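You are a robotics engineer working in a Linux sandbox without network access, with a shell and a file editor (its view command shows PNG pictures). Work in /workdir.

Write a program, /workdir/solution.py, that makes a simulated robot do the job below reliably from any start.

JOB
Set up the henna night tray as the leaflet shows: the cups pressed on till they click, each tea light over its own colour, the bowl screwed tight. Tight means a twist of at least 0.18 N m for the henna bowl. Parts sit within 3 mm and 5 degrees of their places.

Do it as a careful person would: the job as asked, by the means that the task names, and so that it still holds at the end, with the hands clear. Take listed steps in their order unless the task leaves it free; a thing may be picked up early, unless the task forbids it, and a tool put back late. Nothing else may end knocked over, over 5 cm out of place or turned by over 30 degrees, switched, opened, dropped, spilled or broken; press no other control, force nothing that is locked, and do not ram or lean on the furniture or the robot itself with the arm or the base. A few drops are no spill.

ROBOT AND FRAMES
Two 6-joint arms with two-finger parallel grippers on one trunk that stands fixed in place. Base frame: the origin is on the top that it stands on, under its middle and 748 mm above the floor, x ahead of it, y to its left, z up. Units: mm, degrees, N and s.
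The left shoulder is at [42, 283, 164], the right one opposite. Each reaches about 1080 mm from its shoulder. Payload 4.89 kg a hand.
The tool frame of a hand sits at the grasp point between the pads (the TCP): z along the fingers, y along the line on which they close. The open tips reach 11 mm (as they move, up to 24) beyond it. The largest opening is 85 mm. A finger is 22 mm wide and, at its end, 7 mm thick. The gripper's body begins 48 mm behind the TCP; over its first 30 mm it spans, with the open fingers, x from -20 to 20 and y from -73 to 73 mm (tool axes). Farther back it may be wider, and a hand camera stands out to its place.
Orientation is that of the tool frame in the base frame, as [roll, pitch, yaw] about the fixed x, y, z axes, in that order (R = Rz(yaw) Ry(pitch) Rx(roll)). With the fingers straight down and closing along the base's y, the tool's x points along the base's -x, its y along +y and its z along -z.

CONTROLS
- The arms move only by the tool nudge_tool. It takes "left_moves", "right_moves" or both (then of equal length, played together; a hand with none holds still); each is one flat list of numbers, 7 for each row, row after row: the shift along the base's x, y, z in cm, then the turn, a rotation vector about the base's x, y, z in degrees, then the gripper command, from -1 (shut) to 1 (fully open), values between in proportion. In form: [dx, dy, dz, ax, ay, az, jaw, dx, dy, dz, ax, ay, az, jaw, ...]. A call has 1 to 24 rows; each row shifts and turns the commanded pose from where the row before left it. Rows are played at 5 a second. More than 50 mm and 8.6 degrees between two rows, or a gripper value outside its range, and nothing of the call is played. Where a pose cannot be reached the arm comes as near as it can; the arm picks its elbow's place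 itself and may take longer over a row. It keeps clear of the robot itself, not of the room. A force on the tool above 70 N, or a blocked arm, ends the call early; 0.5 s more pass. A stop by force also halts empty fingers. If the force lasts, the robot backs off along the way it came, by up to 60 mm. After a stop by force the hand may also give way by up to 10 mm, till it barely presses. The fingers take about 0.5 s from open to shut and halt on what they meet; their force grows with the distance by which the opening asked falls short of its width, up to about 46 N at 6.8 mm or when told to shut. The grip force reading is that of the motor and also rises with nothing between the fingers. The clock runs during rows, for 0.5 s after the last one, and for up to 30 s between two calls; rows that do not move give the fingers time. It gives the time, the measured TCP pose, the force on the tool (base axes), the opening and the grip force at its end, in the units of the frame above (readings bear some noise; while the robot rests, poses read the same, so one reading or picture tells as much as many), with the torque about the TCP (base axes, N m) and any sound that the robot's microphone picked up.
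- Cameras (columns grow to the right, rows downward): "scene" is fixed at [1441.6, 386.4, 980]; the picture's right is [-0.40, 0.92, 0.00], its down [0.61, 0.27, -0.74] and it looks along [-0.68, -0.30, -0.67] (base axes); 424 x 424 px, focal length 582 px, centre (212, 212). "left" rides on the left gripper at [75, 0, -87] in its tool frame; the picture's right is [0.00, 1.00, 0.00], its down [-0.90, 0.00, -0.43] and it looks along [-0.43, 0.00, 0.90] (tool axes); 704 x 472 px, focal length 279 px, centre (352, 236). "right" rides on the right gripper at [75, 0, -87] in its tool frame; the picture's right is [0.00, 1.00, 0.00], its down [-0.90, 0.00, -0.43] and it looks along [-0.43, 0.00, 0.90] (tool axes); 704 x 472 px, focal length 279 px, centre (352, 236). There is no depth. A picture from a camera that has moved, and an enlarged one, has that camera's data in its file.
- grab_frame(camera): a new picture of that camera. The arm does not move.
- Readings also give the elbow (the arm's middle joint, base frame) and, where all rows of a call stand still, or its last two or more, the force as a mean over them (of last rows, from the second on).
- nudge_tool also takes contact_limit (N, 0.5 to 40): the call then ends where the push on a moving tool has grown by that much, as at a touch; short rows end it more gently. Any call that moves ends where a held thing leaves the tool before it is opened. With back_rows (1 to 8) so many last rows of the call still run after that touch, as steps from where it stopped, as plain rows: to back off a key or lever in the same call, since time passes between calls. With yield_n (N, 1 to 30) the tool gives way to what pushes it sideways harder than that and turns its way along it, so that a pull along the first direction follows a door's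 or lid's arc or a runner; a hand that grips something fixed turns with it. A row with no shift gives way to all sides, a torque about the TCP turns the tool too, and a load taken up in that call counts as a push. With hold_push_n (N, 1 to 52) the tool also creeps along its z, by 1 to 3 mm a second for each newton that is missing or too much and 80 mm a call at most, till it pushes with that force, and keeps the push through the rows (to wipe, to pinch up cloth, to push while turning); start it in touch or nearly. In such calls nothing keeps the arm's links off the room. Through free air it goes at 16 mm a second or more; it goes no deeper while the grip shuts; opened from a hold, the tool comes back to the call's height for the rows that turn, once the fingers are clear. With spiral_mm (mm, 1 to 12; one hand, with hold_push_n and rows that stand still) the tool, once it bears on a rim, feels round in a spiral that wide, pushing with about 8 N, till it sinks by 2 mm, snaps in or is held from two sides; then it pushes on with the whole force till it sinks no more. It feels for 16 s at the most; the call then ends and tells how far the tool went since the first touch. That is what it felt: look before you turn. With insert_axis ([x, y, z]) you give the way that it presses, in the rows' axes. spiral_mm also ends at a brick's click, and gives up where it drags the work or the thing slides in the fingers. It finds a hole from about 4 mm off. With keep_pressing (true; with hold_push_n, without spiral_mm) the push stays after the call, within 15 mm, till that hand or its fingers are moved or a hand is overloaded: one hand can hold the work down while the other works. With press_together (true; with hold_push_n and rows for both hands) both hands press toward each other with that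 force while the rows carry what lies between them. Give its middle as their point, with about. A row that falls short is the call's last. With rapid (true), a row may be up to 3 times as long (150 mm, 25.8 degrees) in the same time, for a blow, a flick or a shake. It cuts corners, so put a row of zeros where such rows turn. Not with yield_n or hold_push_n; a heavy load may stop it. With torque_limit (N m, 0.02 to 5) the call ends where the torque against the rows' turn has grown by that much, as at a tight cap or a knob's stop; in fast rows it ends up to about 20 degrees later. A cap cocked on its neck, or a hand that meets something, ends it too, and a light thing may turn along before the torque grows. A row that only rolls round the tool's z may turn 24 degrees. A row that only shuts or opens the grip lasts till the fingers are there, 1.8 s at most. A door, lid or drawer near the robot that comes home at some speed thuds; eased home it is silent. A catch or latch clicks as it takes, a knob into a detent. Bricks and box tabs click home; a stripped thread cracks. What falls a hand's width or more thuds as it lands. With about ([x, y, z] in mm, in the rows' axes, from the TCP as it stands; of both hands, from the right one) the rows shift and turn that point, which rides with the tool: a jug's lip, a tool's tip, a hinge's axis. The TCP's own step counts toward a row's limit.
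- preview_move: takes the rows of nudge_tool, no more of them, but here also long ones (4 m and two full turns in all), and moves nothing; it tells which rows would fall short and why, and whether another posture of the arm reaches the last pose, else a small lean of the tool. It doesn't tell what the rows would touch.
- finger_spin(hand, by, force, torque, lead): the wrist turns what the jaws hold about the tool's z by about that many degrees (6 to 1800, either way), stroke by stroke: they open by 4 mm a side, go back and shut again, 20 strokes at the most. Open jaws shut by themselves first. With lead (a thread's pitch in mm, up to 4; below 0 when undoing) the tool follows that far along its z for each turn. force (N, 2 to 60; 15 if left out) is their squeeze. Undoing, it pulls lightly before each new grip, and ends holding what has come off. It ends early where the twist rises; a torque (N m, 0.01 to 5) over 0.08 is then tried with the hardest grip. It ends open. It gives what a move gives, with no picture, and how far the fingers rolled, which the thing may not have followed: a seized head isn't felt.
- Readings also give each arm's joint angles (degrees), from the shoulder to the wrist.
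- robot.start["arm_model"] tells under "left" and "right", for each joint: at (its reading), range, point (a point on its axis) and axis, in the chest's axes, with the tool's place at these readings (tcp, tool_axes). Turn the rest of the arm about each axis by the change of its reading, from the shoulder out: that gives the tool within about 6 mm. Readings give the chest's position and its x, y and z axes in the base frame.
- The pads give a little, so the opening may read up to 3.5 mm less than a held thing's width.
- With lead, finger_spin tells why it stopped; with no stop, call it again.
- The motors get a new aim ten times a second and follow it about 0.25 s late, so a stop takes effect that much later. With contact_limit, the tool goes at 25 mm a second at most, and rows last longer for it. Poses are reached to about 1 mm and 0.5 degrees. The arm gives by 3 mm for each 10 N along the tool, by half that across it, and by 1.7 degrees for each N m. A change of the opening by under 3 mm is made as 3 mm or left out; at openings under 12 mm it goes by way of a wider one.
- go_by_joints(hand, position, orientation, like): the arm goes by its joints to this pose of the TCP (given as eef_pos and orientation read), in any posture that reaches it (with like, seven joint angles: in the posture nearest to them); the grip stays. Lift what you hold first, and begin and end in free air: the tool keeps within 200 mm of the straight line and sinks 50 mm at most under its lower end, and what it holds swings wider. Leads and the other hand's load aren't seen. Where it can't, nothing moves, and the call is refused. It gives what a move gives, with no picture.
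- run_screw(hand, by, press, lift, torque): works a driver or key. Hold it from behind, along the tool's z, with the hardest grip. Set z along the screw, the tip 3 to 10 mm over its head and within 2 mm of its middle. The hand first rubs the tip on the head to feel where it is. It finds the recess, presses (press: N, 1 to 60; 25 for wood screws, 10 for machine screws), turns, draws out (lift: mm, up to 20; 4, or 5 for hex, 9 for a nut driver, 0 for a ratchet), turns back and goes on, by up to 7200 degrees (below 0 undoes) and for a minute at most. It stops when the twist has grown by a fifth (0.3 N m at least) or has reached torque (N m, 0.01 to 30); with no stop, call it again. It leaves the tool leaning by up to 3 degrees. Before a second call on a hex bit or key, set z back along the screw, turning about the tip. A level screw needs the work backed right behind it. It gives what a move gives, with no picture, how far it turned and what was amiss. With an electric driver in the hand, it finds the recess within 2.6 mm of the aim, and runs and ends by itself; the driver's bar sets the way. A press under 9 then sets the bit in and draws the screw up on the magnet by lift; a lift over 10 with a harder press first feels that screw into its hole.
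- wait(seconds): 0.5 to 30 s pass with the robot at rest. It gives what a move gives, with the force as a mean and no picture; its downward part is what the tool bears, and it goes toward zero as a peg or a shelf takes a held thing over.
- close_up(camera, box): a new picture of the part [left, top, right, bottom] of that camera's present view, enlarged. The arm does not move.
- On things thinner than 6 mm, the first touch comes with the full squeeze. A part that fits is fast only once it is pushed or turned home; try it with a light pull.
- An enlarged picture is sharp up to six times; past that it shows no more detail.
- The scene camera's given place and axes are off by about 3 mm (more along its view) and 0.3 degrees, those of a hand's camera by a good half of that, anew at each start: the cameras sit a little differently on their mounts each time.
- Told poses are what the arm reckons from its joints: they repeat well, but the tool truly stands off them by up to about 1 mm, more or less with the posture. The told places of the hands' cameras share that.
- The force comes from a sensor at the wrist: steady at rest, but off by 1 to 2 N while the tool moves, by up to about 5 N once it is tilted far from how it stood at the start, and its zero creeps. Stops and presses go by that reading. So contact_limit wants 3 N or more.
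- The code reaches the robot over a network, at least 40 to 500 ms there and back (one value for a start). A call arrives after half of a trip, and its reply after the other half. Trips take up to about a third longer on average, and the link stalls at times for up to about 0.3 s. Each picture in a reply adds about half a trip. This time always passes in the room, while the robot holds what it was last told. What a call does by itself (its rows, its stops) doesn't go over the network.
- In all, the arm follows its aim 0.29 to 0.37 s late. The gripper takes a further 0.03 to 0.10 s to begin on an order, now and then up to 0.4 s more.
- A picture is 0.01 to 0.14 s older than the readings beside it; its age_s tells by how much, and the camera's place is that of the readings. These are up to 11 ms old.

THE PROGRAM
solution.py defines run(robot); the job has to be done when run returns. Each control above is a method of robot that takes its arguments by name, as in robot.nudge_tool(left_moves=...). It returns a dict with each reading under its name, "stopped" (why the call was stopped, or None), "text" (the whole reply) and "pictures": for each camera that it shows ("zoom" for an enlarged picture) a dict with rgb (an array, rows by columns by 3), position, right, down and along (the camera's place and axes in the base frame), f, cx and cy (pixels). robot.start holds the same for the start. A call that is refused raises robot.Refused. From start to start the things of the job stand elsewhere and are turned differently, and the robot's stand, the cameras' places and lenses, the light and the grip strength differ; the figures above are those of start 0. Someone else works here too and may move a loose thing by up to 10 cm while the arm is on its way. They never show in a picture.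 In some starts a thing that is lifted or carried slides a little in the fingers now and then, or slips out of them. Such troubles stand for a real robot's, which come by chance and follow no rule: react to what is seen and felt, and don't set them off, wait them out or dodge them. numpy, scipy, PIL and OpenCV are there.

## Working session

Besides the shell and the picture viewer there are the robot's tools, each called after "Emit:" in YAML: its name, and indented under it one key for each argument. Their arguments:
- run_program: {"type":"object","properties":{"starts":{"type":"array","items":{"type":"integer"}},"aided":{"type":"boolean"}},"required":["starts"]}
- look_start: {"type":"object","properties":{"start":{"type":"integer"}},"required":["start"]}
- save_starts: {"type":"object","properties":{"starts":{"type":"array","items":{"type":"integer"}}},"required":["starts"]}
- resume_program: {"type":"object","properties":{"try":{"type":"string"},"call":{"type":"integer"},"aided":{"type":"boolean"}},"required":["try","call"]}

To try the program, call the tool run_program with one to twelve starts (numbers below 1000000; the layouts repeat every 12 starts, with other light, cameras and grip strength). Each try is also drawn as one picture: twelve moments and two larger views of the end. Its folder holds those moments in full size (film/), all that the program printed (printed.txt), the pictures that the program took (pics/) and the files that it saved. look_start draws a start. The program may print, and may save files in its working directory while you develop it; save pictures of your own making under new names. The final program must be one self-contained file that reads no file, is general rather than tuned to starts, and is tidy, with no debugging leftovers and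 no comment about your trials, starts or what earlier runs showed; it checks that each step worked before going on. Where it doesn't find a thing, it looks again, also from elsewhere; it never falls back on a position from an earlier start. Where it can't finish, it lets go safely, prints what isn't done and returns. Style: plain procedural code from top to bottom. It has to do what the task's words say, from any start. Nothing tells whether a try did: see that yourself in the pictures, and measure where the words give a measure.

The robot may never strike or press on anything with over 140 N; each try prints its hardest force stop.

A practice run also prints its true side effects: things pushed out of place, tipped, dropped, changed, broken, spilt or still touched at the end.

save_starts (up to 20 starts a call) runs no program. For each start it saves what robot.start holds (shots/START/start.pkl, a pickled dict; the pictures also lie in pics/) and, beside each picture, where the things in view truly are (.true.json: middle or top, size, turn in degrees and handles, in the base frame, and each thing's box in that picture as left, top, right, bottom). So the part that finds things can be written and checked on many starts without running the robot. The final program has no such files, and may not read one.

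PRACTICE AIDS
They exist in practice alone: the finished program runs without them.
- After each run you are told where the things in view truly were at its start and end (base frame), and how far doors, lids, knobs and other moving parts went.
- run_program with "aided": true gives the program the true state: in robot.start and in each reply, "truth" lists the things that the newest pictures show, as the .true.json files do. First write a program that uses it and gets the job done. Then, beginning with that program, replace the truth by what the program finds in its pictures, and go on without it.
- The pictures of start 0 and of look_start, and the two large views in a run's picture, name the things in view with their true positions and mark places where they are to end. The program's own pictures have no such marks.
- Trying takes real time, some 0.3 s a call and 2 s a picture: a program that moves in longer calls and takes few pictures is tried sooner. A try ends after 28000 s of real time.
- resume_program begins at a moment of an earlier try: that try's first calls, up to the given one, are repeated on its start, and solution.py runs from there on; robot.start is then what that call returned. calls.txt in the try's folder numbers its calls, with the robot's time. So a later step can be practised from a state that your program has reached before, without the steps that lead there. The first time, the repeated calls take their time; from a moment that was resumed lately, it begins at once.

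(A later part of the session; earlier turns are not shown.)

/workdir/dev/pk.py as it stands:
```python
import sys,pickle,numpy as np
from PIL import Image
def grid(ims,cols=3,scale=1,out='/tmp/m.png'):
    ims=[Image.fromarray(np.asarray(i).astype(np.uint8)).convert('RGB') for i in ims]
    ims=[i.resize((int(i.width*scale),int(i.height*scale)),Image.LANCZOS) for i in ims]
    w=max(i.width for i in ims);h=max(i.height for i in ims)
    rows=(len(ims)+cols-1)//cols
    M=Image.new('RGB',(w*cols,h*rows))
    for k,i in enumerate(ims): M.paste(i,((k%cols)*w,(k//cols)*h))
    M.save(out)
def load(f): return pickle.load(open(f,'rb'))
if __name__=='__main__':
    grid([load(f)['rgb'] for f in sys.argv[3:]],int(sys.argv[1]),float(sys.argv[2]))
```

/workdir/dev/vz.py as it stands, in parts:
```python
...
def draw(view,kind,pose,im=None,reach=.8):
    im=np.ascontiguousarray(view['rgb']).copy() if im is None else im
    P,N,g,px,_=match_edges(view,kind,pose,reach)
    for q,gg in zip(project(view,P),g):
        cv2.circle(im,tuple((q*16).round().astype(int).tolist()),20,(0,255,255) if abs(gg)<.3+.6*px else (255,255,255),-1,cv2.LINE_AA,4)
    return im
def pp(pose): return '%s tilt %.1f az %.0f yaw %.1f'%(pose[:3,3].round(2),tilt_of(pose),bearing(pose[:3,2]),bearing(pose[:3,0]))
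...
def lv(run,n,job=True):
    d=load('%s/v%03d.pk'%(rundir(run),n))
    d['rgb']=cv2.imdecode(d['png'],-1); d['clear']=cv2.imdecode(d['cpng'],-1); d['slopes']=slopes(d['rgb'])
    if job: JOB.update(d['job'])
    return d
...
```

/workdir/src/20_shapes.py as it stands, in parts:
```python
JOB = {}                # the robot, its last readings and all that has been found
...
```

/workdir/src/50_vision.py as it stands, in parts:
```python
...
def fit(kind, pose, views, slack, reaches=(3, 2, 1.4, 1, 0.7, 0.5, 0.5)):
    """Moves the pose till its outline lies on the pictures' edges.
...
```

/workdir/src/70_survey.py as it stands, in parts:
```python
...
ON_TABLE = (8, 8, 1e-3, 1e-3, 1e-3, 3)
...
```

```bash
cd /workdir && cat src/72_search.py src/80_handle.py
```

```text
# ---------------------------------------------------------------- finding the parts
# A part is a dict of kind, colour, pose and state (loose, held or set); a held one also
# has its hand and its grip, which is its pose in the tool's frame.

# The tilts at which each kind may come to rest, the likeliest first.
RESTING = {"cup": (0, 20, 180, 60, 85, 160), "light": (0, 17, 90), "pillar": (0, 90, 15, 82),
           "carrier": (0, 6, 165), "bowl": (0, 61, 18, 85, 180), "lid": (0, 12, 132), "cone": (0, 85, 90, 78)}
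COLOURS = {"light": ("pink", "green"), "pillar": ("red",), "cone": ("green",)}


def centre_of(kind, pose):
    return apply(pose, (0, 0, MODELS[kind]["height"] / 2))


def shape_of(kind, pose):
    """A standing cone shows only its head; the rest is in the rack or the carrier."""
    return "cone head" if kind == "cone" and tilt_of(pose) < 20 else kind


def missing_kinds():
    return [kind for kind, count in COUNTS.items() if sum(part["kind"] == kind for part in JOB["parts"]) < count]


def forget(part):
    JOB["parts"] = [other for other in JOB["parts"] if other is not part]
    JOB["last seen"] = centre_of(part["kind"], part["pose"])


def is_taken(kind, pose, without=None):
    """Whether a known part is where this one would be."""
    def size(kind):
        return min(MODELS[kind]["radius"], MODELS[kind]["height"] / 2)

    return any(np.linalg.norm(centre_of(kind, pose) - centre_of(part["kind"], part["pose"])) < size(kind) + size(part["kind"])
               or apart(centre_of(kind, pose), centre_of(part["kind"], part["pose"])) < 25 * (part["state"] == "loose")
               for part in JOB["parts"] if part is not without)


def edge_maps(view, middle):
    """For eight directions, how much more of an edge there is near each pixel than farther off."""
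    if "maps" not in view:
        pixel = np.linalg.norm(middle - view["eye"][:3, 3]) / view["f"]
        near = cv2.getStructuringElement(cv2.MORPH_ELLIPSE, (2 * int(1.6 / pixel + 0.7) + 1,) * 2)
        maps = []
        for cos, sin, _ in map(heading, np.arange(0, 180, 22.5)):
            strength = edge_strength(view["slopes"], -sin, cos) ** 2
            edge = cv2.dilate(np.float32(strength / (strength + 80)), near)
            maps.append(np.where(view["clear"], edge - 0.8 * cv2.blur(edge, (int(28 / pixel),) * 2), np.float32(0.2)))
        view["maps"] = np.array(maps)
    return view["maps"]


def resting_pose(kind, tilt):
    """The pose of a part that lies at this tilt on the ground, with its centre over the origin."""
    pose = turn(y=tilt)
    lowest = (np.array(SECTIONS[kind]) @ (pose[2, 0], pose[2, 2])).min()
    return shift(-pose[0, 2] * MODELS[kind]["height"] / 2, 0, -lowest) @ pose


def attitudes(kind, tilt):
    """All the ways in which a part may lie at this tilt, on the table or on a mat."""
    spins = range(0, 90, 5) if kind == "carrier" else [0]
    step = {"carrier": 90, "cone": 5}.get(kind, 15 if 30 < tilt < 150 else 30) if tilt % 180 else 360
    return [shift(z=JOB["table"] + ground) @ turn(z=yaw) @ resting_pose(kind, tilt) @ turn(z=spin)
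            for ground in (0, MAT) for yaw in range(0, 360, step) for spin in spins]


def square_grid(half, step):
    span = np.arange(-half + step / 2, half, step)
    return np.dstack([*np.meshgrid(span, span), np.zeros((len(span),) * 2)]).reshape(-1, 3)


def edge_scores(view, shape, pose, offsets):
    """For each offset of the pose, how much of the outline has an edge of the view near it."""
    edges = outline(shape, pose, view["eye"][:3, 3], 90)
    middle, pixels = edges[:, :3].mean(axis=0), project(view, edges[:, :3])
    ways = np.round(bearing((project(view, edges[:, :3] + edges[:, 3:]) - pixels).T) / 22.5).astype(int)
    moves = project(view, middle + offsets) - project(view, middle) + 0.5
    maps = view["maps"]
    column, row = (np.clip(pixels[:, k] + moves[:, k, None], 0, maps.shape[2 - k] - 1).astype(int) for k in (0, 1))
    return maps[ways % 8, row, column].mean(axis=1)


def likely_poses(kind, poses, views, middle, radius, without=None):
    """The best scores and poses among these poses, each shifted all over a round patch."""
    found, offsets = [], square_grid(45, 2.5)
    for view in views:
        edge_maps(view, middle)
    for tile in middle * (1, 1, 0) + square_grid(45 * np.ceil(radius / 45), 90):
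        for pose in poses if apart(tile, middle) < radius + 30 else ():
            scores = np.mean([edge_scores(view, shape_of(kind, pose), shift(*tile) @ pose, offsets) for view in views], axis=0)
            peaks = (scores == ndimage.maximum_filter(scores.reshape(36, 36), 7).ravel()) & (scores > 0.22)
            found += [(score, shift(*tile + offset) @ pose) for score, offset in zip(scores[peaks], offsets[peaks])]
    best = []
    for score, pose in sorted(found, key=lambda item: -item[0]):
        if len(best) < 12 and not is_taken(kind, pose, without):
            if sum(apart(centre_of(kind, pose), centre_of(kind, other)) < 12 for _, other in best) < 2:
                best.append((score, pose))
    return best


def colour_share(kind, pose, views, colour):
    """How much of the part's body has this colour in the views."""
    ring = {"light": (9, 14), "pillar": (8, 37), "cone": (5, 106)}[kind]
    points = apply(pose, circle_edge(*ring)[:, :3])
    shown = [has_colour(sample(view["rgb"], project(view, points)[None])[0], colour)[in_sight(view, points)]
             for view in views]
    return np.concatenate([*shown, [False]]).mean()


def sight_of(kind, pose, view):
    return in_sight(view, apply(pose, MODELS[shape_of(kind, pose)]["edges"][:, :3])).mean()


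def settle(kind, rough, views):
    """A part's pose from a rough one, and its support, each view being allowed a small error."""
    best, shape = (rough, 0.0), shape_of(kind, rough)
    lean = 0.3 if tilt_of(rough) < 3 and kind != "cone" else 8
    for reaches in ((2, 1.6, 1.3, 1, 0.8), (3.5, 3, 2.5, 2, 1.6, 1.3, 1, 0.8)):
        pose, _ = fit(shape, rough, views, (3, 3, 2, lean, lean, 8), reaches)
        shares = [sight_of(kind, pose, view) for view in views]
        borne = [fit(shape, pose, [view], [0.5] * 6, (1.2, 0.8, 0.6))[1] * max(share, 0.6)
                 for view, share in zip(views, shares)]
        best = max(best, (pose, sum(borne) / max(sum(shares), 0.8)), key=lambda result: result[1])
    return best


def detect(kind, tilt, views, middle, radius):
    """The parts of this kind and about this tilt that the views seem to show, with their merits."""
    found = []
    for score, rough in likely_poses(kind, attitudes(kind, tilt), views, middle, radius):
        pose, borne = settle(kind, rough, views)
        share, colour = max([(colour_share(kind, pose, views, colour), colour) for colour in COLOURS.get(kind, ())]
                            or [(0.8, None)])
        merit = score + borne + 0.5 * (share - 0.8)
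        if sum(sight_of(kind, pose, view) for view in views) < 1.3:
            merit = min(merit, 0.8 + merit / 20)
        if share > 0.4:
            found.append((merit, {"kind": kind, "pose": pose, "colour": colour, "state": "loose"}))
    return found


def take_stock(patches):
    """Brings the list of parts up to date from patches (views, middle, radius).

    Gives the places where a part that is still missing might be, the likeliest first.
    """
    for views, middle, radius in patches:
        for part in JOB["parts"]:
            kind, pose = part["kind"], part["pose"]
            if part["state"] == "loose" and sum(sight_of(kind, pose, view) for view in views) > 1.5:
                if settle(kind, pose, views)[1] < 0.4:
                    forget(part)
    doubtful = []
    for rank in range(max(map(len, RESTING.values()))):
        found = [item for kind in missing_kinds() if rank < len(RESTING[kind])
                 for patch in patches for item in detect(kind, RESTING[kind][rank], *patch)]
        for merit, part in sorted(found + doubtful, key=lambda item: -item[0]):
            if merit > (1.0 if rank == 0 else 0.92) and part["kind"] in missing_kinds() and not is_taken(part["kind"], part["pose"]):
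                JOB["parts"].append(part)
                part["merit"] = merit
        doubtful += found
    return [centre_of(part["kind"], part["pose"]) for merit, part in sorted(doubtful, key=lambda item: -item[0])
            if merit > 0.6 and part["kind"] in missing_kinds() and not is_taken(part["kind"], part["pose"])]


def mark_rack():
    """Takes the rack to run under the standing cones."""
    feet = np.array([apply(part["pose"], (0, 0, 90)) for part in JOB["parts"]
                     if shape_of(part["kind"], part["pose"]) == "cone head" and part["state"] == "loose"])
    if len(feet) == COUNTS["cone"]:
        along = np.linalg.svd(feet - feet.mean(axis=0))[2][0]
        pose = shift(*feet.mean(axis=0)[:2], JOB["table"]) @ turn(z=bearing(along))
        JOB["fixtures"]["rack"] = block(0, MAT + 58, 0, 104, 15, pose)


def seek(kind, hints=()):
    """Looks at one place after another till no part of this kind is missing."""
    tray, visited, hints = JOB["tray"][:3, 3], [], list(hints)
    anchors = [JOB["last seen"]] if "last seen" in JOB else [mat[0][:3, 3] for mat in JOB["mats"]] or [tray]
    places = [anchor + reach * heading(angle) for reach, step in ((0, 360), (210, 60), (390, 30))
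              for anchor in anchors for angle in range(0, 360, step)]
    while kind in missing_kinds() and len(visited) < 24 and (hints or places):
        hinted = bool(hints)
        middle = np.r_[(hints or places).pop(0)[:2], JOB["table"] + 20]
        if apart(middle, tray) < 620 and all(apart(middle, place) > 40 or hinted > close for place, close in visited):
            visited.append((middle, hinted))
            radius = 90 if hinted else 170
            found = take_stock([(overlook(middle, radius, 180), middle, radius)])
            hints += [] if hinted else found[:1]


def survey():
    """Finds all parts, on and round the mats."""
    middles = [mat[0][:3, 3] for mat in JOB["mats"]]
    lowest = min(JOB["aim"].values(), key=lambda pose: pose[2, 3])
    patches = [(overlook(middle, 230), middle, 260) for middle in sorted(middles, key=lambda m: apart(m, lowest[:3, 3]))]
    hints = take_stock(patches)[:3]
    for kind in missing_kinds():
        seek(kind, hints)
    mark_rack()


# ---------------------------------------------------------------- picking up and putting down

# For each kind: its width where it is held, the height of the hold, how far the finger
# tips go past that, and the opening that is asked for.
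HOLDS = {"cup": (48.5, 19, 6, 0), "light": (38, 11.5, 3.5, 34), "pillar": (33, 60, 9, 0),
         "carrier": (29, 12, 5.5, 0), "bowl": (55, 31, 7, 0), "lid": (15, 28, 4.5, 0), "cone": (23, 103, 8, 19.5)}
PLAY = 18               # by this much the open fingers are wider than the part


def grip_for(kind, yaw, lean=0):
    """A part's pose in the tool's frame, when the tool leans from its axis about the line of closing."""
    width, height, depth, _ = HOLDS[kind]
    return np.linalg.inv(pointing_down((0, 0, height), yaw) @ turn(y=lean) @ shift(z=depth - tip_reach(width)))


def spare_room(room, hand, kind, pose, grip, rises=(0, 45)):
    """The least clearance of the hand at a part with this pose, shut and open, and above it."""
    tool, width = pose @ np.linalg.inv(grip), HOLDS[kind][0]
    spare = clearance(room, hand, tool, width)
    if spare < 0:
        return spare
    return min(spare, *(clearance(room, hand, shift(z=rise) @ tool, width + PLAY) for rise in rises))


def rooms_round(part):
    return {hand: surroundings(hand, part, rest_joints(OTHER[hand])) for hand in HANDS}


def strain(hand, tool):
    """A measure of how awkward this pose is for the arm."""
    pan, _, bend, _, _, roll = joints_for(hand, tool)
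    return abs(bend - 100) / 30 + abs(pan - 20) / 90 + (roll / 170) ** 4 + abs(roll - joints_now(hand)[5]) / 400


def best_seat(room, hand, kind, place, grip):
    """The best turn of a place about its axis for a part in this grip: (cost, turned place)."""
    options = [(np.inf, place)]
    for yaw in range(0, 360, 90 if kind == "carrier" else 15):
        pose = JOB["tray"] @ place @ turn(z=yaw)
        spare = spare_room(room, hand, kind, pose @ shift(z=7), grip, (0, ENTRY[kind] + 30))
        if spare > 0:
            tool = pose @ np.linalg.inv(grip)
            outward = unit((tool @ HAND_CAMERA - pose)[:2, 3]) @ unit((pose - JOB["tray"])[:2, 3])
            sight = {"cone": 8 * (1 - outward), "cup": outward ** 2, "light": outward ** 2}.get(kind, 0)
            options.append((strain(hand, tool) + 4 / (1 + spare) + sight, place @ turn(z=yaw)))
    return min(options, key=lambda option: option[0])


def grasps_for(part, most=135):
    """The hands, grips and leans with which a part can be taken, the best first."""
    kind, rooms = part["kind"], rooms_round(part)
    rises = (0, 45, 75) if shape_of(kind, part["pose"]) == "cone head" else (0, 45)
    for lean in range(0, most + 1, 12):
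        options = []
        for hand, yaw, side in itertools.product(HANDS, range(0, 360, 15), (1, -1) if lean else (1,)):
            grip = grip_for(kind, yaw, side * lean)
            spare = spare_room(rooms[hand], hand, kind, part["pose"], grip, rises)
            if spare > 0:
                tool = part["pose"] @ np.linalg.inv(grip)
                options.append((strain(hand, tool) + 8 / (1 + spare) + 5 * abs(tool[2, 1]) - tool[2, 0], hand, grip))
        for _, hand, grip in sorted(options, key=lambda option: option[0]):
            yield hand, grip, lean


def distinct(kind, grasps):
    """Of grasps that differ only by the turn of a round part, the first."""
    seen = set()
    for hand, grip, lean in grasps:
        if kind == "carrier" or (hand, lean, grip[0, 2] > 0.01) not in seen:
            seen.add((hand, lean, grip[0, 2] > 0.01))
            yield hand, grip, lean


def direct_grasp(part, place):
    """A hand and a grip with which the part can go straight to its place, or None."""
    kind, rooms = part["kind"], rooms_round(part)
    return next(((hand, grip) for hand, grip, _ in distinct(kind, grasps_for(part, 60 if kind == "cone" else 0))
                 if best_seat(rooms[hand], hand, kind, place, grip)[0] < np.inf), None)


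def free_spots(part):
    """Spots on the mats with room for this part, the nearest first."""
    room = surroundings("left", part)
    reach = {"carrier": 67, "cone": 60}.get(part["kind"], MODELS[part["kind"]]["radius"])
    spots = [apply(pose, spot + (0, 0, MAT / 2)) for pose, half_length, half_width, _, _ in JOB["mats"]
             for spot in square_grid(150, 12) if abs(spot[0]) < half_length - 35 and abs(spot[1]) < half_width - 35]
    probe = np.vstack([circle_edge(radius, 12, spacing=10)[:, :3] for radius in np.arange(reach + 6, 0, -14)])
    spots = [spot for spot in spots if block_gap(room, np.c_[spot + probe, np.full(len(probe), 11)]) > 0]
    return sorted(spots, key=lambda spot: apart(spot, part["pose"][:3, 3]))


def landings(part, hand, grip, tilt):
    """The poses at this tilt in which a part in this grip can be put down, the nearest first."""
    kind, room, spots = part["kind"], rooms_round(part)[hand], free_spots(part)
    for spot in spots[::1 + len(spots) // 40]:
        poses = [shift(*spot) @ turn(z=yaw) @ resting_pose(kind, tilt) @ turn(z=half - bearing(grip[1]))
                 for yaw in range(0, 360, 30) for half in ((90, -90) if tilt else (0,))]
        spares = [spare_room(room, hand, kind, pose, grip) for pose in poses]
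        options = [(strain(hand, pose @ np.linalg.inv(grip)) + 4 / spare, pose)
                   for pose, spare in zip(poses, spares) if spare > 0]
        yield from [pose for _, pose in sorted(options, key=lambda option: option[0])[:6 if tilt else 1]]


def interim_pose(part, place, hand, grip, lean):
    """Where a part in this grip can be put down so that it is easier to take, or None."""
    now = part["pose"]
    for tilt in (0, *(tilt for tilt in RESTING[part["kind"]] if 30 < tilt < min(tilt_of(now) + 10, 100))):
        for pose in landings(part, hand, grip, tilt):
            part["pose"] = pose
            better = next(grasps_for(part, min(lean - 12, 48)), None) if tilt else direct_grasp(part, place)
            part["pose"] = now
            if better:
                return pose
    return None


def choose_grasp(part, place):
    """A hand and a grip for the part, and a pose to put it down at first if that grip won't do."""
    direct = direct_grasp(part, place) or make_room(part) and direct_grasp(part, place)
    if direct:
        return *direct, None
    for hand, grip, lean in distinct(part["kind"], grasps_for(part)):
        interim = interim_pose(part, place, hand, grip, lean)
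        if interim is not None:
            return hand, grip, interim
    raise Setback(f"the {part['kind']} cannot be taken where it lies")


def ground_near(point):
    """The height of the tray's floor, a mat or the table, whichever the point is likely to be on."""
    grounds = (FLOOR,) if apart(point, JOB["tray"][:3, 3]) < TRAY_RADIUS else (0, MAT)
    return JOB["table"] + min(grounds, key=lambda ground: abs(JOB["table"] + ground - point[2]))


def measure(part, hand):
    """Finds a loose part's pose anew from close by; gives how far that lies from the old one."""
    kind, before = part["kind"], part["pose"]
    shape = shape_of(kind, before)
    hold = apply(before, (0, 0, HOLDS[kind][1]))
    view = look(hand, hold, {"carrier": 75, "cone": 90}.get(shape, 48))
    rough = [before] + [pose for _, pose in likely_poses(kind, [shift(-hold[0], -hold[1]) @ before], [view], hold, 45, part)[:3]]
    pose, borne = max((settle(kind, pose, [view]) for pose in rough if apart(pose[:3, 3], before[:3, 3]) < 22), key=lambda result: result[1])
    slack, ground = (2, 2, 1, 1, 1, 3), ground_near(pose[:3, 3])
    if tilt_of(pose) < 4 and abs(pose[2, 3] - ground) < 4 and kind != "cone":
        pose, slack = shift(*pose[:2, 3], ground) @ turn(z=bearing(pose[:3, 0])), ON_TABLE
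    pose, borne = fit(shape, pose, [view], slack, (1.5, 1, 0.7, 0.5, 0.5))
    JOB["borne"] = borne
    if borne < 0.45 or part["colour"] and colour_share(kind, pose, [view], part["colour"]) < 0.2:
        forget(part)
        raise Setback(f"the {kind} is no longer where it was")
    part["pose"] = pose
    return np.linalg.norm(apply(pose, (0, 0, HOLDS[kind][1])) - hold)


def feel_to(hand, goal, force=5.0, step=5.0):
    """Moves the tool gently toward the goal; tells whether it touched something on the way."""
    stopped = glide(hand, goal, step, contact_limit=force)["stopped"]
    check_hold(hand)
    return bool(stopped)


def has_lost(hand):
    """Whether the fingers' opening tells that their part is gone; it is then taken as missing."""
    part = held_by(hand)
    if part is None:
        return False
    width, _, _, asked = HOLDS[part["kind"]]
    if max(width - 4, asked + 1) < reading(hand, "width") < width + 4:
        return False
    part["pose"] = tool_pose(hand) @ part["grip"]
    forget(part)
    return True


def check_hold(hand):
    if has_lost(hand):
        raise Setback("the part is not in the fingers")


def pick(part, hand, grip):
    """Takes a part up, looking at it from above and again with the fingers round it."""
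    kind = part["kind"]
    park(OTHER[hand])
    JOB["jaw"][hand] = HOLDS[kind][0] + PLAY
    for _ in range(3):
        travel(hand, shift(z=45) @ part["pose"] @ np.linalg.inv(grip))
        if measure(part, hand) < 4:
            break
    for _ in range(3):
        if feel_to(hand, part["pose"] @ np.linalg.inv(grip)):
            raise Setback(f"the fingers met something on their way to the {kind}")
        if measure(part, hand) < 1.2:
            break
    part.update(state="held", hand=hand, grip=np.linalg.inv(tool_pose(hand)) @ part["pose"])
    set_jaw(hand, HOLDS[kind][3])
    check_hold(hand)
    glide(hand, shift(z=72 if shape_of(kind, part["pose"]) == "cone head" else 14) @ JOB["aim"][hand], 12)
    check_hold(hand)


def let_go(hand, state, rise=40):
    """Opens the fingers and lifts them off the part."""
    part = held_by(hand)
    part.update(state=state, pose=tool_pose(hand) @ part["grip"])
    set_jaw(hand, HOLDS[part["kind"]][0] + PLAY)
    glide(hand, shift(z=rise) @ JOB["aim"][hand], 12)


def measure_grip(part, view):
    """Finds anew how a held part sits in the fingers."""
    kind, tool = part["kind"], tool_pose(part["hand"])
    pose, best = tool @ part["grip"], (None, 0.0)
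    hold = apply(pose, (0, 0, HOLDS[kind][1]))
    for slide, sink, swing in sorted(itertools.product((0, 3, -3, 6, -6), (0, 3, -3, 6), (0, 5, -5, 12, -12)), key=np.linalg.norm):
        start = nudged(pose, np.r_[tool[:3, :3] @ (slide, 0, sink), swing * tool[:3, 1]], hold)
        best = max(best, fit(kind, start, [view], (2, 2, 2, 2, 2, 3), CLOSE), key=lambda result: result[1])
        if best[1] > 0.7:
            break
    JOB["borne"] = best[1]
    if best[1] < 0.4:
        raise Setback(f"the {kind} is not seen well in the fingers")
    part["grip"] = np.linalg.inv(tool) @ best[0]


def put_down(part, pose):
    """Sets a held part down on a mat."""
    hand = part["hand"]
    travel(hand, shift(z=25) @ pose @ np.linalg.inv(part["grip"]))
    if not feel_to(hand, shift(z=5) @ pose @ np.linalg.inv(part["grip"]), 4):
        feel_to(hand, shift(z=-6) @ pose @ np.linalg.inv(part["grip"]), 3, 1.5)
    let_go(hand, "loose")


def set_aside(part):
    """Puts a held part down on the nearest free spot, as upright as its grip allows."""
    for tilt in (0, *(tilt for tilt in RESTING[part["kind"]] if tilt > 30)):
        for pose in landings(part, part["hand"], part["grip"], tilt):
            put_down(part, pose)
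            return
    raise Setback(f"no room to put the {part['kind']} down")


def fetch(kind, colour, place):
    """Gets a part of this kind into a hand, in a grip in which it can go to its place."""
    if not any(map(held_by, HANDS)):
        seek(kind)
    for _ in range(4):
        parts = [part for part in JOB["parts"] if part["kind"] == kind and colour in (None, part["colour"]) and part["state"] != "set"]
        if not parts:
            raise Setback(f"no {kind} was found")
        goal = (JOB["tray"] @ place)[:3, 3]
        part = min(parts, key=lambda part: (part["state"] != "held", apart(part["pose"][:3, 3], goal)))
        if part["state"] == "held":
            return part
        hand, grip, interim = choose_grasp(part, place)
        pick(part, hand, grip)
        if interim is None:
            return part
        put_down(part, interim)
    raise Setback(f"no good grip on the {kind} was found")
```

```bash
cd /workdir && cat src/82_leaflet.py src/85_assemble.py src/90_run.py
```

```text
# ---------------------------------------------------------------- making room
# The leaflet may stand so close to a shoulder that the arm cannot reach its parts.

def leaflet_pinch(goal):
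    """A hand and a tool pose in the leaflet's frame with which to carry it to the goal, or None."""
    start, options = JOB["leaflet"], []
    for hand in HANDS:
        rooms, parked = [], rest_joints(OTHER[hand])
        for pose in (goal, start):
            set_leaflet(pose)
            rooms.append((surroundings(hand, other_joints=parked), pose))
        for aside, swing, half in itertools.product((0, -50, 50, -100, 100), range(-40, 41, 20), (0, 180)):
            pinch = (turn(x=LEAFLET_SLOPE) @ shift(aside, LEAFLET_HEIGHT - 22, -1) @ turn(z=swing)
                     @ turn(x=90) @ turn(z=half) @ shift(z=4 - tip_reach(0)))
            spare = min(clearance(room, hand, pose @ pinch @ shift(z=-back), 45) for room, pose in rooms for back in (0, 50))
            if spare > 2:
                options.append((strain(hand, start @ pinch) + 20 / spare + abs(aside) / 30 + abs(swing) / 40, hand, pinch))
    return min(options, key=lambda option: option[0])[1:] if options else None


def leaflet_places():
    """The free poses round the leaflet's own place, each with how far it is from there."""
    room = packed(things_on_table("leaflet"))
    sides = [line_edge((x, 0, 0), (x, LEAFLET_FOOT, 0), 8) for x in (-LEAFLET_WIDTH / 2, LEAFLET_WIDTH / 2)]
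    border = np.vstack([leaflet_edges(0, 8), *sides, line_edge((-LEAFLET_WIDTH / 2, LEAFLET_FOOT, 0), (LEAFLET_WIDTH / 2, LEAFLET_FOOT, 0), 8)])
    robot = [MAST] + [arm_balls(hand, rest_joints(hand), 0)[1] for hand in HANDS]

    def gaps(pose):
        own = packed(leaflet_blocks(pose).values())
        return np.r_[block_gaps(room, np.c_[apply(pose, border[:, :3]), np.zeros(len(border))]), [block_gap(own, rods) for rods in robot]]

    least = np.minimum(gaps(JOB["leaflet"]), 6) - 0.5
    middle = apply(JOB["leaflet home"], (0, LEAFLET_FOOT / 2, 0))
    for offset, yaw in itertools.product(square_grid(81, 6), range(-24, 25, 3)):
        pose = nudged(JOB["leaflet home"], np.r_[offset, 0, 0, yaw], middle)
        if np.linalg.norm(offset) < 80 and (gaps(pose) >= least).all():
            yield pose, np.linalg.norm(offset) + 1.5 * abs(yaw)


def slide_leaflet(goals):
    """Carries the leaflet, by its top edge, to the first goal that a hand can take it to."""
    for goal in goals[:12]:
        choice = leaflet_pinch(goal)
        if choice:
            break
    else:
        return False
    hand, pinch = choice
    park(OTHER[hand])
    JOB["jaw"][hand] = 45.0
    travel(hand, JOB["leaflet"] @ pinch @ shift(z=-50))
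    if measure_leaflet(hand) > 8:
        raise Setback("the leaflet is no longer where it was")
    if feel_to(hand, JOB["leaflet"] @ pinch):
        raise Setback("the fingers met something on their way to the leaflet")
    set_jaw(hand, 0)
    glide(hand, shift(z=2) @ JOB["aim"][hand], 2)
    feel_to(hand, shift(z=2) @ goal @ pinch, 6, 4)
    glide(hand, shift(z=-2) @ JOB["aim"][hand], 2)
    set_jaw(hand, 45)
    reached = tool_pose(hand) @ np.linalg.inv(pinch)
    set_leaflet(shift(*reached[:2, 3], JOB["table"]) @ turn(z=bearing(reached[:3, 0])))
    glide(hand, JOB["aim"][hand] @ shift(z=-50), 12)
    measure_leaflet(hand)
    return True


def measure_leaflet(hand):
    """Finds the leaflet's pose anew; gives how far that lies from the old one."""
    before, views = JOB["leaflet"], [look("scene", apply(JOB["leaflet"], (0, 75, 130)), 330), look(hand)]
    pose, borne = fit("leaflet", before, views, ON_TABLE, (8, 6, 4, 3, 2, 2))
    JOB["borne"] = borne
    if borne > 0.3:
        set_leaflet(pose)
    else:
        find_leaflet(views)
    return np.abs(apply(JOB["leaflet"] - before, MODELS["leaflet"]["edges"][:, :3])).max()


def make_room(part):
    """Slides the leaflet aside if that gives a better grasp of the part; tells whether it did."""
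    def arm_at(part, grasp):
        hand, grip, _ = grasp
        first = joints_for(hand, part["pose"] @ np.linalg.inv(grip))
        last = joints_for(hand, pointing_down(apply(JOB["tray"], (0, 0, 100)), 180))
        swept = [arm_balls(hand, joints, 85)[1] for joints in np.linspace(first, first if last is None else last, 8)]
        return np.vstack(swept + arm_balls(hand, first, 85)[2:5])

    def cost(pose):
        room = packed(leaflet_blocks(pose).values())
        gaps = np.array([block_gap(room, arm) for arm in wanted + later])
        leans = [grasp[2] + max(12 - spare, 0) for grasp, spare in zip(grasps, gaps) if spare > 3]
        return 3 * min(leans, default=np.inf) + 3 * np.clip(8 - gaps[len(wanted):], 0, 6).sum()

    leaflet, lean = JOB["leaflet"], next(grasps_for(part), (None, None, 108))[2]
    set_leaflet(shift(z=-1000))
    grasps = list(distinct(part["kind"], grasps_for(part, lean - 12)))
    wanted = [arm_at(part, grasp) for grasp in grasps]
    later = [arm_at(other, grasp) for other in JOB["parts"] if other["state"] == "loose"
             for grasp in itertools.islice(grasps_for(other, 0), 1)]
    set_leaflet(leaflet)
    options = [(cost(pose) + far, pose) for pose, far in leaflet_places()] if grasps else []
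    return slide_leaflet([pose for price, pose in sorted(options, key=lambda option: option[0]) if price < np.inf])


def put_leaflet_back():
    if np.abs(difference(JOB["leaflet home"], JOB["leaflet"])).max() > 8:
        slide_leaflet([pose for pose, _ in sorted(leaflet_places(), key=lambda place: place[1])])


# ---------------------------------------------------------------- putting the parts together

# How far above its place each kind of part first meets what takes it.
ENTRY = {"cup": 8, "light": 10, "pillar": 89, "carrier": 27, "bowl": 9, "lid": 6, "cone": 67}
# How far above its place it may at most be when the fingers have set it down.
SHORT = {"cup": 3, "light": 6, "pillar": 2.5, "carrier": 3, "bowl": 4.8, "lid": 3, "cone": 3}
TIGHT = 0.3             # N m: well over what the bowl needs, as the reading is unsteady


def bodies_of(kind, pose):
    """A part as convex sets of points, for what it hides."""
    bodies = []
    for middle, half_length, half_width, rounding, half_height in BLOCKS[kind]:
        corners = np.array(list(itertools.product(*((-half, half) for half in (half_length, half_width, half_height)))))
        bodies.append(apply(pose @ middle, (corners[:, None] + circle_edge(rounding + 1, 0, spacing=8)[:, :3]).reshape(-1, 3)))
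    return bodies


def pose_now(part):
    return tool_pose(part["hand"]) @ part["grip"] if part["state"] == "held" else part["pose"]


def bare(view):
    """The view less all parts."""
    return screened(view, [body for part in JOB["parts"] for body in bodies_of(part["kind"], pose_now(part))])


def measure_tray(view):
    """Finds the tray's pose anew, in this view or, if it has been moved, in wider ones."""
    pose, borne = fit("tray", JOB["tray"], [bare(view)], LEVEL)
    JOB["borne"] = borne
    for camera in (view["camera"], "scene"):
        if borne < 0.5:
            wide = bare(look(camera, JOB["tray"][:3, 3], 250))
            pose, borne = fit_tray(wide, spot_tray(wide, JOB["tray"][:3, 3], 280)[0])
    if borne < 0.5:
        raise Setback("the tray is not seen well")
    set_tray(pose)


def over(part, rise):
    """The tool pose that holds the part this far above its place."""
    return JOB["tray"] @ part["place"] @ shift(z=rise) @ np.linalg.inv(part["grip"])


def offset_of(part):
    """Where a part is, as seen from its place."""
    return (np.linalg.inv(JOB["tray"] @ part["place"]) @ pose_now(part))[:3, 3]


def look_at_place(part):
    """A view that shows the part and the tray's pattern round its place; the tray is measured in it."""
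    floor = apply(JOB["tray"], part["place"][:3, 3] * (1, 1, 0))
    middle = (centre_of(part["kind"], pose_now(part)) + floor) / 2
    view = look(part["hand"], middle, 60 if part["kind"] in ("cup", "light") else 100)
    measure_tray(view)
    return view


def line_up(part, place):
    """Brings a held part right over its place."""
    kind, hand = part["kind"], part["hand"]
    for _ in range(4):
        cost, part["place"] = best_seat(surroundings(hand), hand, kind, place, part["grip"])
        if cost == np.inf:
            raise Setback(f"the {kind} cannot be set in this grip")
        travel(hand, over(part, ENTRY[kind] + 14))
        check_hold(hand)
        measure_grip(part, look_at_place(part))
        if np.hypot(*offset_of(part)[:2]) < 4 and tilt_of(pose_now(part)) < 4:
            glide(hand, over(part, ENTRY[kind] + 4), 5)
            return
    raise Setback(f"the {kind} does not come to rest over its place")


def insert(part):
    """Lowers a held part into its place, and feels for the way in where it sits up on a rim."""
    kind, hand = part["kind"], part["hand"]
    feel_to(hand, over(part, SHORT[kind]), 5, 4)
    for force, spiral in ((5, 0), (9, 0), (5, 1.5), (5, 2.5)):
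        if spiral:
            play(hand, [JOB["aim"][hand]] * 3, hold_push_n=8, spiral_mm=spiral, insert_axis=[0, 0, -1])
            JOB["aim"][hand] = tool_pose(hand)
            glide(hand, shift(z=3) @ JOB["aim"][hand], 1.5)
        left = offset_of(part)[2]
        feel_to(hand, shift(z=-left - 5) @ JOB["aim"][hand] if spiral else over(part, -5), force, 1.5)
        left = offset_of(part)[2]
        log('LOWER', offset_of(part))
        if left < SHORT[kind]:
            return
    glide(hand, shift(z=ENTRY[kind] + 14 - left) @ JOB["aim"][hand], 6)
    raise Setback(f"the {kind} does not go down into its place")


def is_seated(part):
    """Measures a part that was let go, and tells whether it sits at its place."""
    kind, view = part["kind"], look_at_place(part)
    seat = JOB["tray"] @ part["place"]
    leans = [np.eye(4)] + [turn(*1.6 * heading(angle)) for angle in range(0, 360, 45) if kind == "cone"]
    fits = [fit(shape_of(kind, seat), seat @ shift(z=rise) @ lean, [view], (2, 2, 2, 2, 2, 3), CLOSE)
            for rise in (0, 3) for lean in leans]
    pose, borne = max(fits, key=lambda result: result[1])
    JOB["borne"] = borne
    if borne < 0.5:
        return False
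    part["pose"] = pose
    x, y, z = offset_of(part)
    log('SEAT', kind, offset_of(part), tilt_of(pose), borne)
    return np.hypot(x, y) < 2.5 and z < (5 if kind == "bowl" else 2.5) and np.linalg.norm(difference(seat, pose)[3:]) < 4


def check_seat(part):
    """Makes sure that a part sits at its place, if need be by looks from other sides."""
    kind, hand = part["kind"], part["hand"]
    park(OTHER[hand])
    JOB["jaw"][hand] = HOLDS[kind][0] + PLAY
    for rise, swing in ((40, 0), (70, 45), (70, -45)):
        pose = over(part, rise) @ turn(z=swing)
        if clearance(surroundings(hand), hand, pose, JOB["jaw"][hand]) > -3:
            if np.abs(difference(JOB["aim"][hand], pose)).max() > 8:
                travel(hand, pose)
            if is_seated(part):
                return
    if not part.get("fastened"):
        part["state"] = "loose"
    raise Setback(f"the {kind} is not seen to sit at its place")


def press_cup(part):
    """Presses on a cup's floor with the shut fingers, harder and harder, till it clicks."""
    hand, clicked = part["hand"], False
    touch = pointing_down(apply(part["pose"], (0, 0, CUP_FLOOR + tip_reach(0))), bearing(JOB["aim"][hand][:3, 0]))
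    set_jaw(hand, 0)
    if feel_to(hand, shift(z=4) @ touch):
        raise Setback("the fingers met something on their way into the cup")
    part["fastened"] = True
    for depth in range(4, 29, 4):
        heard = str(glide(hand, shift(z=-depth) @ touch, 1.5).get("heard"))
        clicked = "snap" in heard or "click" in heard
        if clicked or reading(hand, "contact_force")[2] > 52:
            break
    glide(hand, shift(z=25) @ touch, 4)
    if not clicked:
        check_seat(part)
        if offset_of(part)[2] > 0.3:
            raise Setback("the cup did not click")


def unroll(hand):
    """Turns the wrist's last joint to the middle of its range."""
    glide(hand, JOB["aim"][hand] @ turn(z=-MIRROR[hand][1, 1] * joints_now(hand)[5]))


def tighten(hand):
    """Turns what is between the fingers in small steps; tells whether the twist grew high enough.

    The hand bears down meanwhile, so that the tray does not turn along.
    """
    idle, twists = reading(hand, "moment")[2], [0, 0]
    set_jaw(hand, 0)
    glide(hand, shift(z=-2.5) @ JOB["aim"][hand], 1.5)
    while len(twists) < 14 and np.mean(twists[-3:]) < TIGHT:
        play(hand, [shift(z=-0.1) @ JOB["aim"][hand] @ turn(z=2)])
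        twists.append(reading(hand, "moment")[2] - idle)
    return np.mean(twists[-3:]) >= TIGHT


def screw_bowl(part):
    """Spins the bowl down its thread till the twist rises, and tightens it."""
    hand = part["hand"]
    unroll(hand)
    round_it = shift(*part["pose"][:3, 3]) @ np.linalg.inv(grip_for("bowl", bearing(JOB["aim"][hand][:3, 0])))
    if feel_to(hand, round_it):
        raise Setback("the fingers met something on their way to the bowl")
    part["fastened"] = True
    for _ in range(3):
        if spin(hand, 1000)["stopped"]:
            break
    if is_seated(part) and offset_of(part)[2] > 1:
        spin(hand, -720)
        raise Setback("the bowl does not run down its thread")
    tight = tighten(hand)
    set_jaw(hand, HOLDS["bowl"][0] + PLAY)
    glide(hand, shift(z=40) @ JOB["aim"][hand], 12)
    if not tight:
        raise Setback("the bowl is not tight yet")


def spin(hand, angle):
    """Turns what is between the fingers along its thread, and brings the open hand back."""
    reply = command("finger_spin", hand=hand, by=angle, force=25, torque=0.15 if angle > 0 else 0.25, lead=float(np.sign(angle)))
    JOB["aim"][hand] = tool_pose(hand)
    set_jaw(hand, JOB["jaw"][hand])
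    unroll(hand)
    return reply


def carry_out(number, kind, colour, place):
    """One step of the leaflet, or what is left of it after a setback."""
    part = next((part for part in JOB["parts"] if part["state"] == "set" and part["step"] == number), None)
    if part is None:
        part = fetch(kind, colour, place)
        line_up(part, place)
        insert(part)
        part["step"] = number
        let_go(part["hand"], "set")
    check_seat(part)
    if kind == "cup":
        press_cup(part)
    if kind == "bowl":
        screw_bowl(part)


def steps():
    """The leaflet's steps: kind, colour and place on the tray."""
    return ([("cup", None, peg_place(k)) for k in range(4)]
            + [("light", ("pink", "green")[k % 2], peg_place(k) @ shift(z=CUP_FLOOR)) for k in range(4)]
            + [("pillar", None, np.eye(4)), ("carrier", None, shift(z=62)),
               ("bowl", None, shift(z=80)), ("lid", None, shift(z=114.5))]
            + [("cone", None, turn(z=90 * k) @ shift(SOCKET_RING)) for k in range(4)])


# ---------------------------------------------------------------- the job

def begin(robot):
    JOB.clear()
    JOB.update(robot=robot, reading=robot.start, parts=[], mats=[], fixtures={}, tray=np.eye(4), table=0.0,
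               jaw=dict.fromkeys(HANDS, 85.0), mount={camera: np.eye(4) for camera in ("scene", *HANDS)})
    JOB["aim"] = {hand: tool_pose(hand) for hand in HANDS}
    JOB["lenses"] = {camera: {**picture, "rgb": None, "size": picture["rgb"].shape[:2]}
                     for camera, picture in robot.start["pictures"].items()}


def back_off(hand):
    """Lifts a hand clear after a setback; fingers that hold no part open first."""
    if has_lost(hand) or not held_by(hand):
        if 2 < reading(hand, "width") - JOB["jaw"][hand]:
            set_jaw(hand, reading(hand, "width") + PLAY)
    if JOB["aim"][hand][2, 3] < JOB["table"] + 200:
        glide(hand, shift(z=45) @ JOB["aim"][hand], 5, contact_limit=15)


def empty_hands():
    for part in filter(None, map(held_by, HANDS)):
        set_aside(part)


def persist(action, *arguments):
    """Tries an action till it works; tells whether it did."""
    for attempt in range(9):
        try:
            for hand in HANDS if attempt else ():
                back_off(hand)
            if attempt in (2, 4, 6):
                empty_hands()
            action(*arguments)
            return True
        except Setback as setback:
            print(f"Setback: {setback}.")
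    return False


def run(robot):
    begin(robot)
    if not (persist(get_bearings) and persist(survey)):
        print("Not done: all steps, as the things could not be found.")
        return
    undone = list(enumerate(steps()))
    while undone and persist(carry_out, undone[0][0], *undone[0][1]):
        undone.pop(0)
    for _, (kind, colour, _) in undone:
        print(f"Not done: setting a {colour + ' ' if colour else ''}{kind}.")
    for hand in HANDS if undone else ():
        persist(back_off, hand)
    if not persist(empty_hands):
        print("Not done: putting down what the hand holds.")
    if not persist(put_leaflet_back):
        print("Not done: putting the leaflet back.")
    for hand in HANDS:
        if not persist(park, hand):
            print(f"Not done: parking the {hand} arm.")
```

```bash
cd /workdir && ls runs | tail -8; grep -n -E 'leaflet|make_room' runs/018_start25/log.txt | cut -c1-220; ls runs/018_start25 | head -20 | tr '\n' ' '; cat dev/t_plan.py; cat plan; cat dev/vz.py | head -60
```

```text
012_start15
013_start15
014_start15
015_start15
016_start15
017_start15
018_start25
019_start25
341:[230 v76 554s r792] > make_room (<pillar red loose [492.7, 427.8, 1.4] t0.1/89 y0.0>)
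344:[234 v78 571s r816] = measure_leaflet (left) -> 8.38 borne 0.39 
345:[234 v78 571s r816] !! make_room Setback('the leaflet is no longer where it was') 
349:[234 v78 571s r816] > make_room (<pillar red loose [492.7, 427.8, 1.4] t0.1/89 y0.0>)
351:[237 v80 582s r833] = measure_leaflet (left) -> 3.42 borne 0.44 
359:[246 v82 594s r845] = measure_leaflet (left) -> 0.90 borne 0.48 
360:[246 v82 594s r845] = make_room (<pillar red loose [492.7, 427.8, 1.4] t0.1/89 y0.0>) -> True  
427:[287 v95 666s r931] > make_room (<bowl  loose [598.8, 479.8, 6.9] t60.0/73 y75.0>)
430:[291 v97 684s r954] = measure_leaflet (right) -> 4.98 borne 0.56 
438:[300 v99 698s r971] = measure_leaflet (right) -> 5.37 borne 0.73 
439:[300 v99 698s r971] = make_room (<bowl  loose [598.8, 479.8, 6.9] t60.0/73 y75.0>) -> True  
611:[414 v129 998s r1375] > put_leaflet_back ()
614:[418 v131 1012s r1391] = measure_leaflet (right) -> 1.01 borne 0.73 
622:[427 v133 1025s r1404] = measure_leaflet (right) -> 3.13 borne 0.43 
624:[428 v133 1029s r1406] END leaflet [ -2.41 -32.97  -0.    -0.    -0.     0.21]
calls.txt ck_0.pk ck_1.pk ck_10.pk ck_11.pk ck_12.pk ck_13.pk ck_14.pk ck_15.pk ck_16.pk ck_2.pk ck_3.pk ck_4.pk ck_5.pk ck_6.pk ck_7.pk ck_8.pk ck_9.pk film film.png from vz import *
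import time,os,vz
vz.LIMIT=int(os.environ.get('LIM',45))
def setj(h,j):
    JOB['reading']=dict(JOB['reading']); JOB['reading'][h+'_joint angles']=list(np.insert(j,2,0)); JOB['aim'][h]=link_frames(h,j)[3]
def go(h,goal,w,load=None):
    t=time.time(); L=find_path(surroundings(h),h,JOB['aim'][h],goal,w,load)
    if L is None and os.environ.get('DBG'):
        st=JOB['aim'][h]; print(h,pp(st),pp(goal),joints_for(h,st),joints_for(h,goal)); R=surroundings(h)
        for H in (max(st[2,3],goal[2,3])+20,300):
            S=[st,lifted(h,st,H),lifted(h,goal,H),goal]
            for a,b in zip(S,S[1:]):
                l=leg(h,a,b,a is st or b is goal); print(H,l and min((why(R,h,p,w),pp(p)) for p in l))
    if L is None: out.append('NOPATH(%.0f)'%clearance(surroundings(h),h,goal,w,load))
    elif time.time()-t>3: out.append('slow%.0f'%(time.time()-t))
    elif load is not None and max(p[2,3] for l in L for p in l)>max(goal[2,3],JOB['aim'][h][2,3])+130: out.append('high%.0f'%max(p[2,3] for l in L for p in l))
    setj(h,joints_for(h,goal,5))
def slide(goals):
    for g in goals[:12]:
        r=leaflet_pinch(g)
        if r:
            h,pinch=r; c=shift(y=98); out.append('LEAF %s %s'%(h[0],difference(JOB['leaflet home']@c,g@c)[[0,1,5]].round()))
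            go(OTHER[h],link_frames(OTHER[h],rest_joints(OTHER[h]))[3],85); go(h,JOB['leaflet']@pinch@shift(z=-50),45); set_leaflet(g); setj(h,joints_for(h,g@pinch@shift(z=-50))); return True
    if goals: out.append('NOPINCH')
vz.slide_leaflet=slide
for s in sys.argv[1:]:
    JOB.clear(); JOB.update(load('dev/job%s.pk'%s)); t0=time.time(); out=[]
    if s=='6': JOB['parts'][-1]['pose']=shift(311,420,JOB['table'])@turn(z=180)@resting_pose('bowl',61)
    if s=='5': JOB['parts'][-1]['pose']=shift(47,-235,JOB['table'])
    mark_rack(); JOB['fixtures'].pop('leaflet'); set_leaflet(JOB['leaflet']); JOB['leaflet home']=JOB['leaflet']
    for kind,colour,place in steps():
      try:
        for k in range(3):
            goal=(JOB['tray']@place)[:3,3]
            part=min([p for p in JOB['parts'] if p['kind']==kind and colour in(None,p['colour']) and p['state']!='set'],key=lambda p:apart(p['pose'][:3,3],goal))
            h,grip,inter=choose_grasp(part,place); w=HOLDS[kind][0]; inv=np.linalg.inv(grip)
            out.append(kind[:2]+':'+h[0]+('' if inter is None and grip[2,2]<-.999 else '(%.0f>%s)'%(180-tilt_of(grip),None if inter is None else inter[:2,3].round())))
            go(OTHER[h],link_frames(OTHER[h],rest_joints(OTHER[h]))[3],85)
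            go(h,shift(z=45)@part['pose']@inv,w+PLAY)
            setj(h,joints_for(h,shift(z=72 if kind=='cone' else 14)@part['pose']@inv)); part.update(state='held',hand=h,grip=grip)
            if inter is None: break
            go(h,shift(z=25)@inter@inv,w,load_balls(kind,grip)); part.update(state='loose',pose=inter); setj(h,joints_for(h,shift(z=40)@inter@inv))
        c,pl=best_seat(surroundings(h),h,kind,place,grip)
        if c>5: out.append('cost%.1f'%c)
        go(h,over(part,pl,ENTRY[kind]+14),w,load_balls(kind,grip)); part.update(state='set',pose=JOB['tray']@pl); setj(h,joints_for(h,over(part,pl,40)))
      except Setback as e: out.append(repr(e))
    put_leaflet_back()
    print(s,'%.0fs'%(time.time()-t0),*out)
./par dev/t_plan.py | sed -E 's/ (cu|li|pi|ca|bo|co):([lr])( |$)/ \2\3/g; s/ (cu|li|pi|ca|bo|co):([lr])( |$)/\2\3/g'
import sys,glob,pickle,types
import numpy as np, cv2
from pk import grid,load
np.set_printoptions(suppress=True,linewidth=200,precision=2)
exec(compile(''.join(open(f).read() for f in sorted(glob.glob('/workdir/src/*.py'))),'all','exec'),globals())
def draw(view,kind,pose,im=None,reach=.8):
    im=np.ascontiguousarray(view['rgb']).copy() if im is None else im
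    P,N,g,px,_=match_edges(view,kind,pose,reach)
    for q,gg in zip(project(view,P),g):
        cv2.circle(im,tuple((q*16).round().astype(int).tolist()),20,(0,255,255) if abs(gg)<.3+.6*px else (255,255,255),-1,cv2.LINE_AA,4)
    return im
def pp(pose): return '%s tilt %.1f az %.0f yaw %.1f'%(pose[:3,3].round(2),tilt_of(pose),bearing(pose[:3,2]),bearing(pose[:3,0]))
def resid(kind,pose,views):
    out={}
    for v in views:
        P,N,g,px,_=match_edges(v,kind,pose,1.0); L=apply(np.linalg.inv(pose),P); n=N@pose[:3,:3]
        for l,nn,gg in zip(L,n,g):
            r=np.hypot(*l[:2])
            if np.isfinite(gg): out.setdefault((round(r,1),round(l[2],1)),[]).append((nn[:2]@l[:2]/r,nn[2],gg))
    for k,v in out.items():
        v=np.array(v)
        if len(v)>12:
            w=np.ones(len(v))
            for i in range(8):
                s=np.linalg.lstsq(np.r_[v[:,:2]*w[:,None],np.eye(2)*.3],np.r_[v[:,2]*w,0,0],rcond=None)[0]; e=v[:,:2]@s-v[:,2]; w=1/(1+(e/.15)**2)**.5
            print('   ',tuple(map(float,k)),len(v),'dr,dz',s,'res %.2f'%np.median(abs(e)))
def rundir(run): return sorted(glob.glob('/workdir/runs/%03d_start%s'%(run if isinstance(run,tuple) else (run,'*'))))[0]
def lv(run,n,job=True):
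    d=load('%s/v%03d.pk'%(rundir(run),n))
    d['rgb']=cv2.imdecode(d['png'],-1); d['clear']=cv2.imdecode(d['cpng'],-1); d['slopes']=slopes(d['rgb'])
    if job: JOB.update(d['job'])
    return d
def nviews(run): return len(glob.glob(rundir(run)+'/v*.pk'))
KN={'candle cup':'cup','tea light':'light','turned pillar':'pillar','cone carrier':'carrier','henna bowl':'bowl','domed lid':'lid','bridal henna cone':'cone','henna tray':'tray'}
def truth(run):
    t=load(rundir(run)+'/truth.pk')
    return t
def crop(view,centre,rad,things=(),size=360):
    c=project(view,centre); d=(centre-view['eye'][:3,3])@view['eye'][:3,2]; h=rad*view['f']/max(d,1); k=size/2/h
    M=np.array([[k,0,size/2-k*c[0]],[0,k,size/2-k*c[1]]])
    im=cv2.warpAffine(view['rgb'],M,(size,size),flags=cv2.INTER_CUBIC); cl=cv2.warpAffine(view['clear'],M,(size,size),flags=cv2.INTER_NEAREST)
    im[cl==0]=im[cl==0]//2+np.uint8([0,0,90])
    for kind,pose in things:
        P,N,g,px,_=match_edges(view,kind,pose,.8)
        for q,gg in zip(project(view,P)*k+M[:,2],g):
            cv2.circle(im,tuple((q*16).round().astype(int).tolist()),16,(0,255,255) if abs(gg)<.3+.6*px else (255,255,255),-1,cv2.LINE_AA,4)
    return im
M15={'right':shift(-.27,-.59,-2.3)@turn(-.09,.12,-.17),'left':shift(.73,.17,1.2)@turn(-.04,.16,-.11)}
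def oldview(f,cam):
    p=load(f); told=told_place(p); rgb=np.ascontiguousarray(p['rgb'])
    return {'rgb':rgb,'slopes':slopes(rgb),'eye':told@M15[cam],'f':p['f'],'middle':np.array([p['cx'],p['cy']])-.5,'clear':np.ones(rgb.shape[:2],np.uint8),'p':p}
def why(room,hand,pose,width):
    j=joints_for(hand,pose)
    if j is None: return (-100,'ik')
    column,upper,fore,wrist,palm,fingers=arm_balls(hand,j,width); trunk=np.vstack([column,upper]); whole=np.vstack([upper,fore,wrist,palm,fingers])
    return min((round(float(v),1),k) for k,v in dict(wt=gap(wrist,trunk)-34,pt=gap(palm,trunk)-30,ft=gap(fingers,trunk)-20,pf=gap(palm,fore)-10,oth=gap(whole,room['other'])-30,mast=gap(whole,MAST)-8,up=block_gap(room,upper)-6,fore=block_gap(room,fore)-6,wr=block_gap(room,wrist)-6,palm=block_gap(room,palm)-6,fing=block_gap(room,fingers)-1).items())
```

```bash
cd /workdir && cat py; cat runs/018_start25/printed.txt | head; ls runs/018_start25 | grep -v '^v[0-9]\|^ck'; cat > /tmp/a.py <<'E'
from vz import *
ims=[]
for n in (77,78,132,133):
    v=lv(18,n); print(n,v['camera'],pp(JOB['leaflet']),pp(JOB['leaflet home']))
    p,b=fit('leaflet',JOB['leaflet'],[v],ON_TABLE,(8,6,4,3,2,2)); print('  ',pp(p),b)
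    p2,b=fit('leaflet',JOB['leaflet'],[v],(8,8,3,2,2,3),(8,6,4,3,2,2)); print('  ',pp(p2),b)
    ims.append(cv2.resize(draw(v,'leaflet',p),(700,472) if v['camera']!='scene' else (472,472)))
im=np.vstack([np.hstack(ims[:2]),np.hstack(ims[2:])]); cv2.imwrite('/tmp/m.png',im[...,::-1])
E
./py /tmp/a.py; python3 - <<'E'
import json,glob
for s in (1,13,25):
    for f in glob.glob(f'/workdir/shots/{s}/pics/*scene*.true.json')+glob.glob(f'/workdir/shots/{s}/*scene*.true.json'):
        d=json.load(open(f)); d=d if isinstance(d,list) else d.get('things',d)
        for t in d:
            if 'leaf' in str(t) or 'rack' in str(t): print(s,t)
E
```

```text
#!/bin/bash
cd /workdir; rm -f /tmp/m.png; PYTHONPATH=$PYTHONPATH:/workdir/dev:/workdir OMP_NUM_THREADS=1 exec python3 "$@"
Setback: the leaflet is no longer where it was.
Setback: the left hand did not arrive (stopped in row 5 (left hand): the held thing left the tool; the commanded pose is now the measured one).
calls.txt
film
film.png
log.txt
pics
printed.txt
solution.py
77 scene [274.81 123.42  -5.4 ] tilt 0.0 az -24 yaw 89.7 [274.81 123.42  -5.4 ] tilt 0.0 az -24 yaw 89.7
   [277.71 118.44  -5.4 ] tilt 0.0 az -24 yaw 88.6 0.5520833333333334
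   [277.76 117.    -5.8 ] tilt 1.4 az 51 yaw 88.3 0.8549222797927463
78 left [274.81 123.42  -5.4 ] tilt 0.0 az -24 yaw 89.7 [274.81 123.42  -5.4 ] tilt 0.0 az -24 yaw 89.7
   [278.89 123.66  -5.4 ] tilt 0.0 az -24 yaw 90.1 0.3055555555555556
   [279.03 123.67  -5.1 ] tilt 0.1 az 158 yaw 90.0 0.28472222222222227
132 scene [274.3   92.84  -5.4 ] tilt 0.0 az 0 yaw 89.6 [274.81 123.42  -5.4 ] tilt 0.0 az -24 yaw 89.7
   [276.2   91.65  -5.4 ] tilt 0.0 az 104 yaw 89.6 0.725
   [278.78  93.42  -1.38] tilt 0.5 az -145 yaw 89.4 0.725
133 right [274.3   92.84  -5.4 ] tilt 0.0 az 0 yaw 89.6 [274.81 123.42  -5.4 ] tilt 0.0 az -24 yaw 89.7
   [271.75  92.38  -5.4 ] tilt 0.0 az 2 yaw 89.6 0.45751633986928103
   [280.8   94.01  -4.72] tilt 1.8 az -156 yaw 89.8 0.7763157894736842
```

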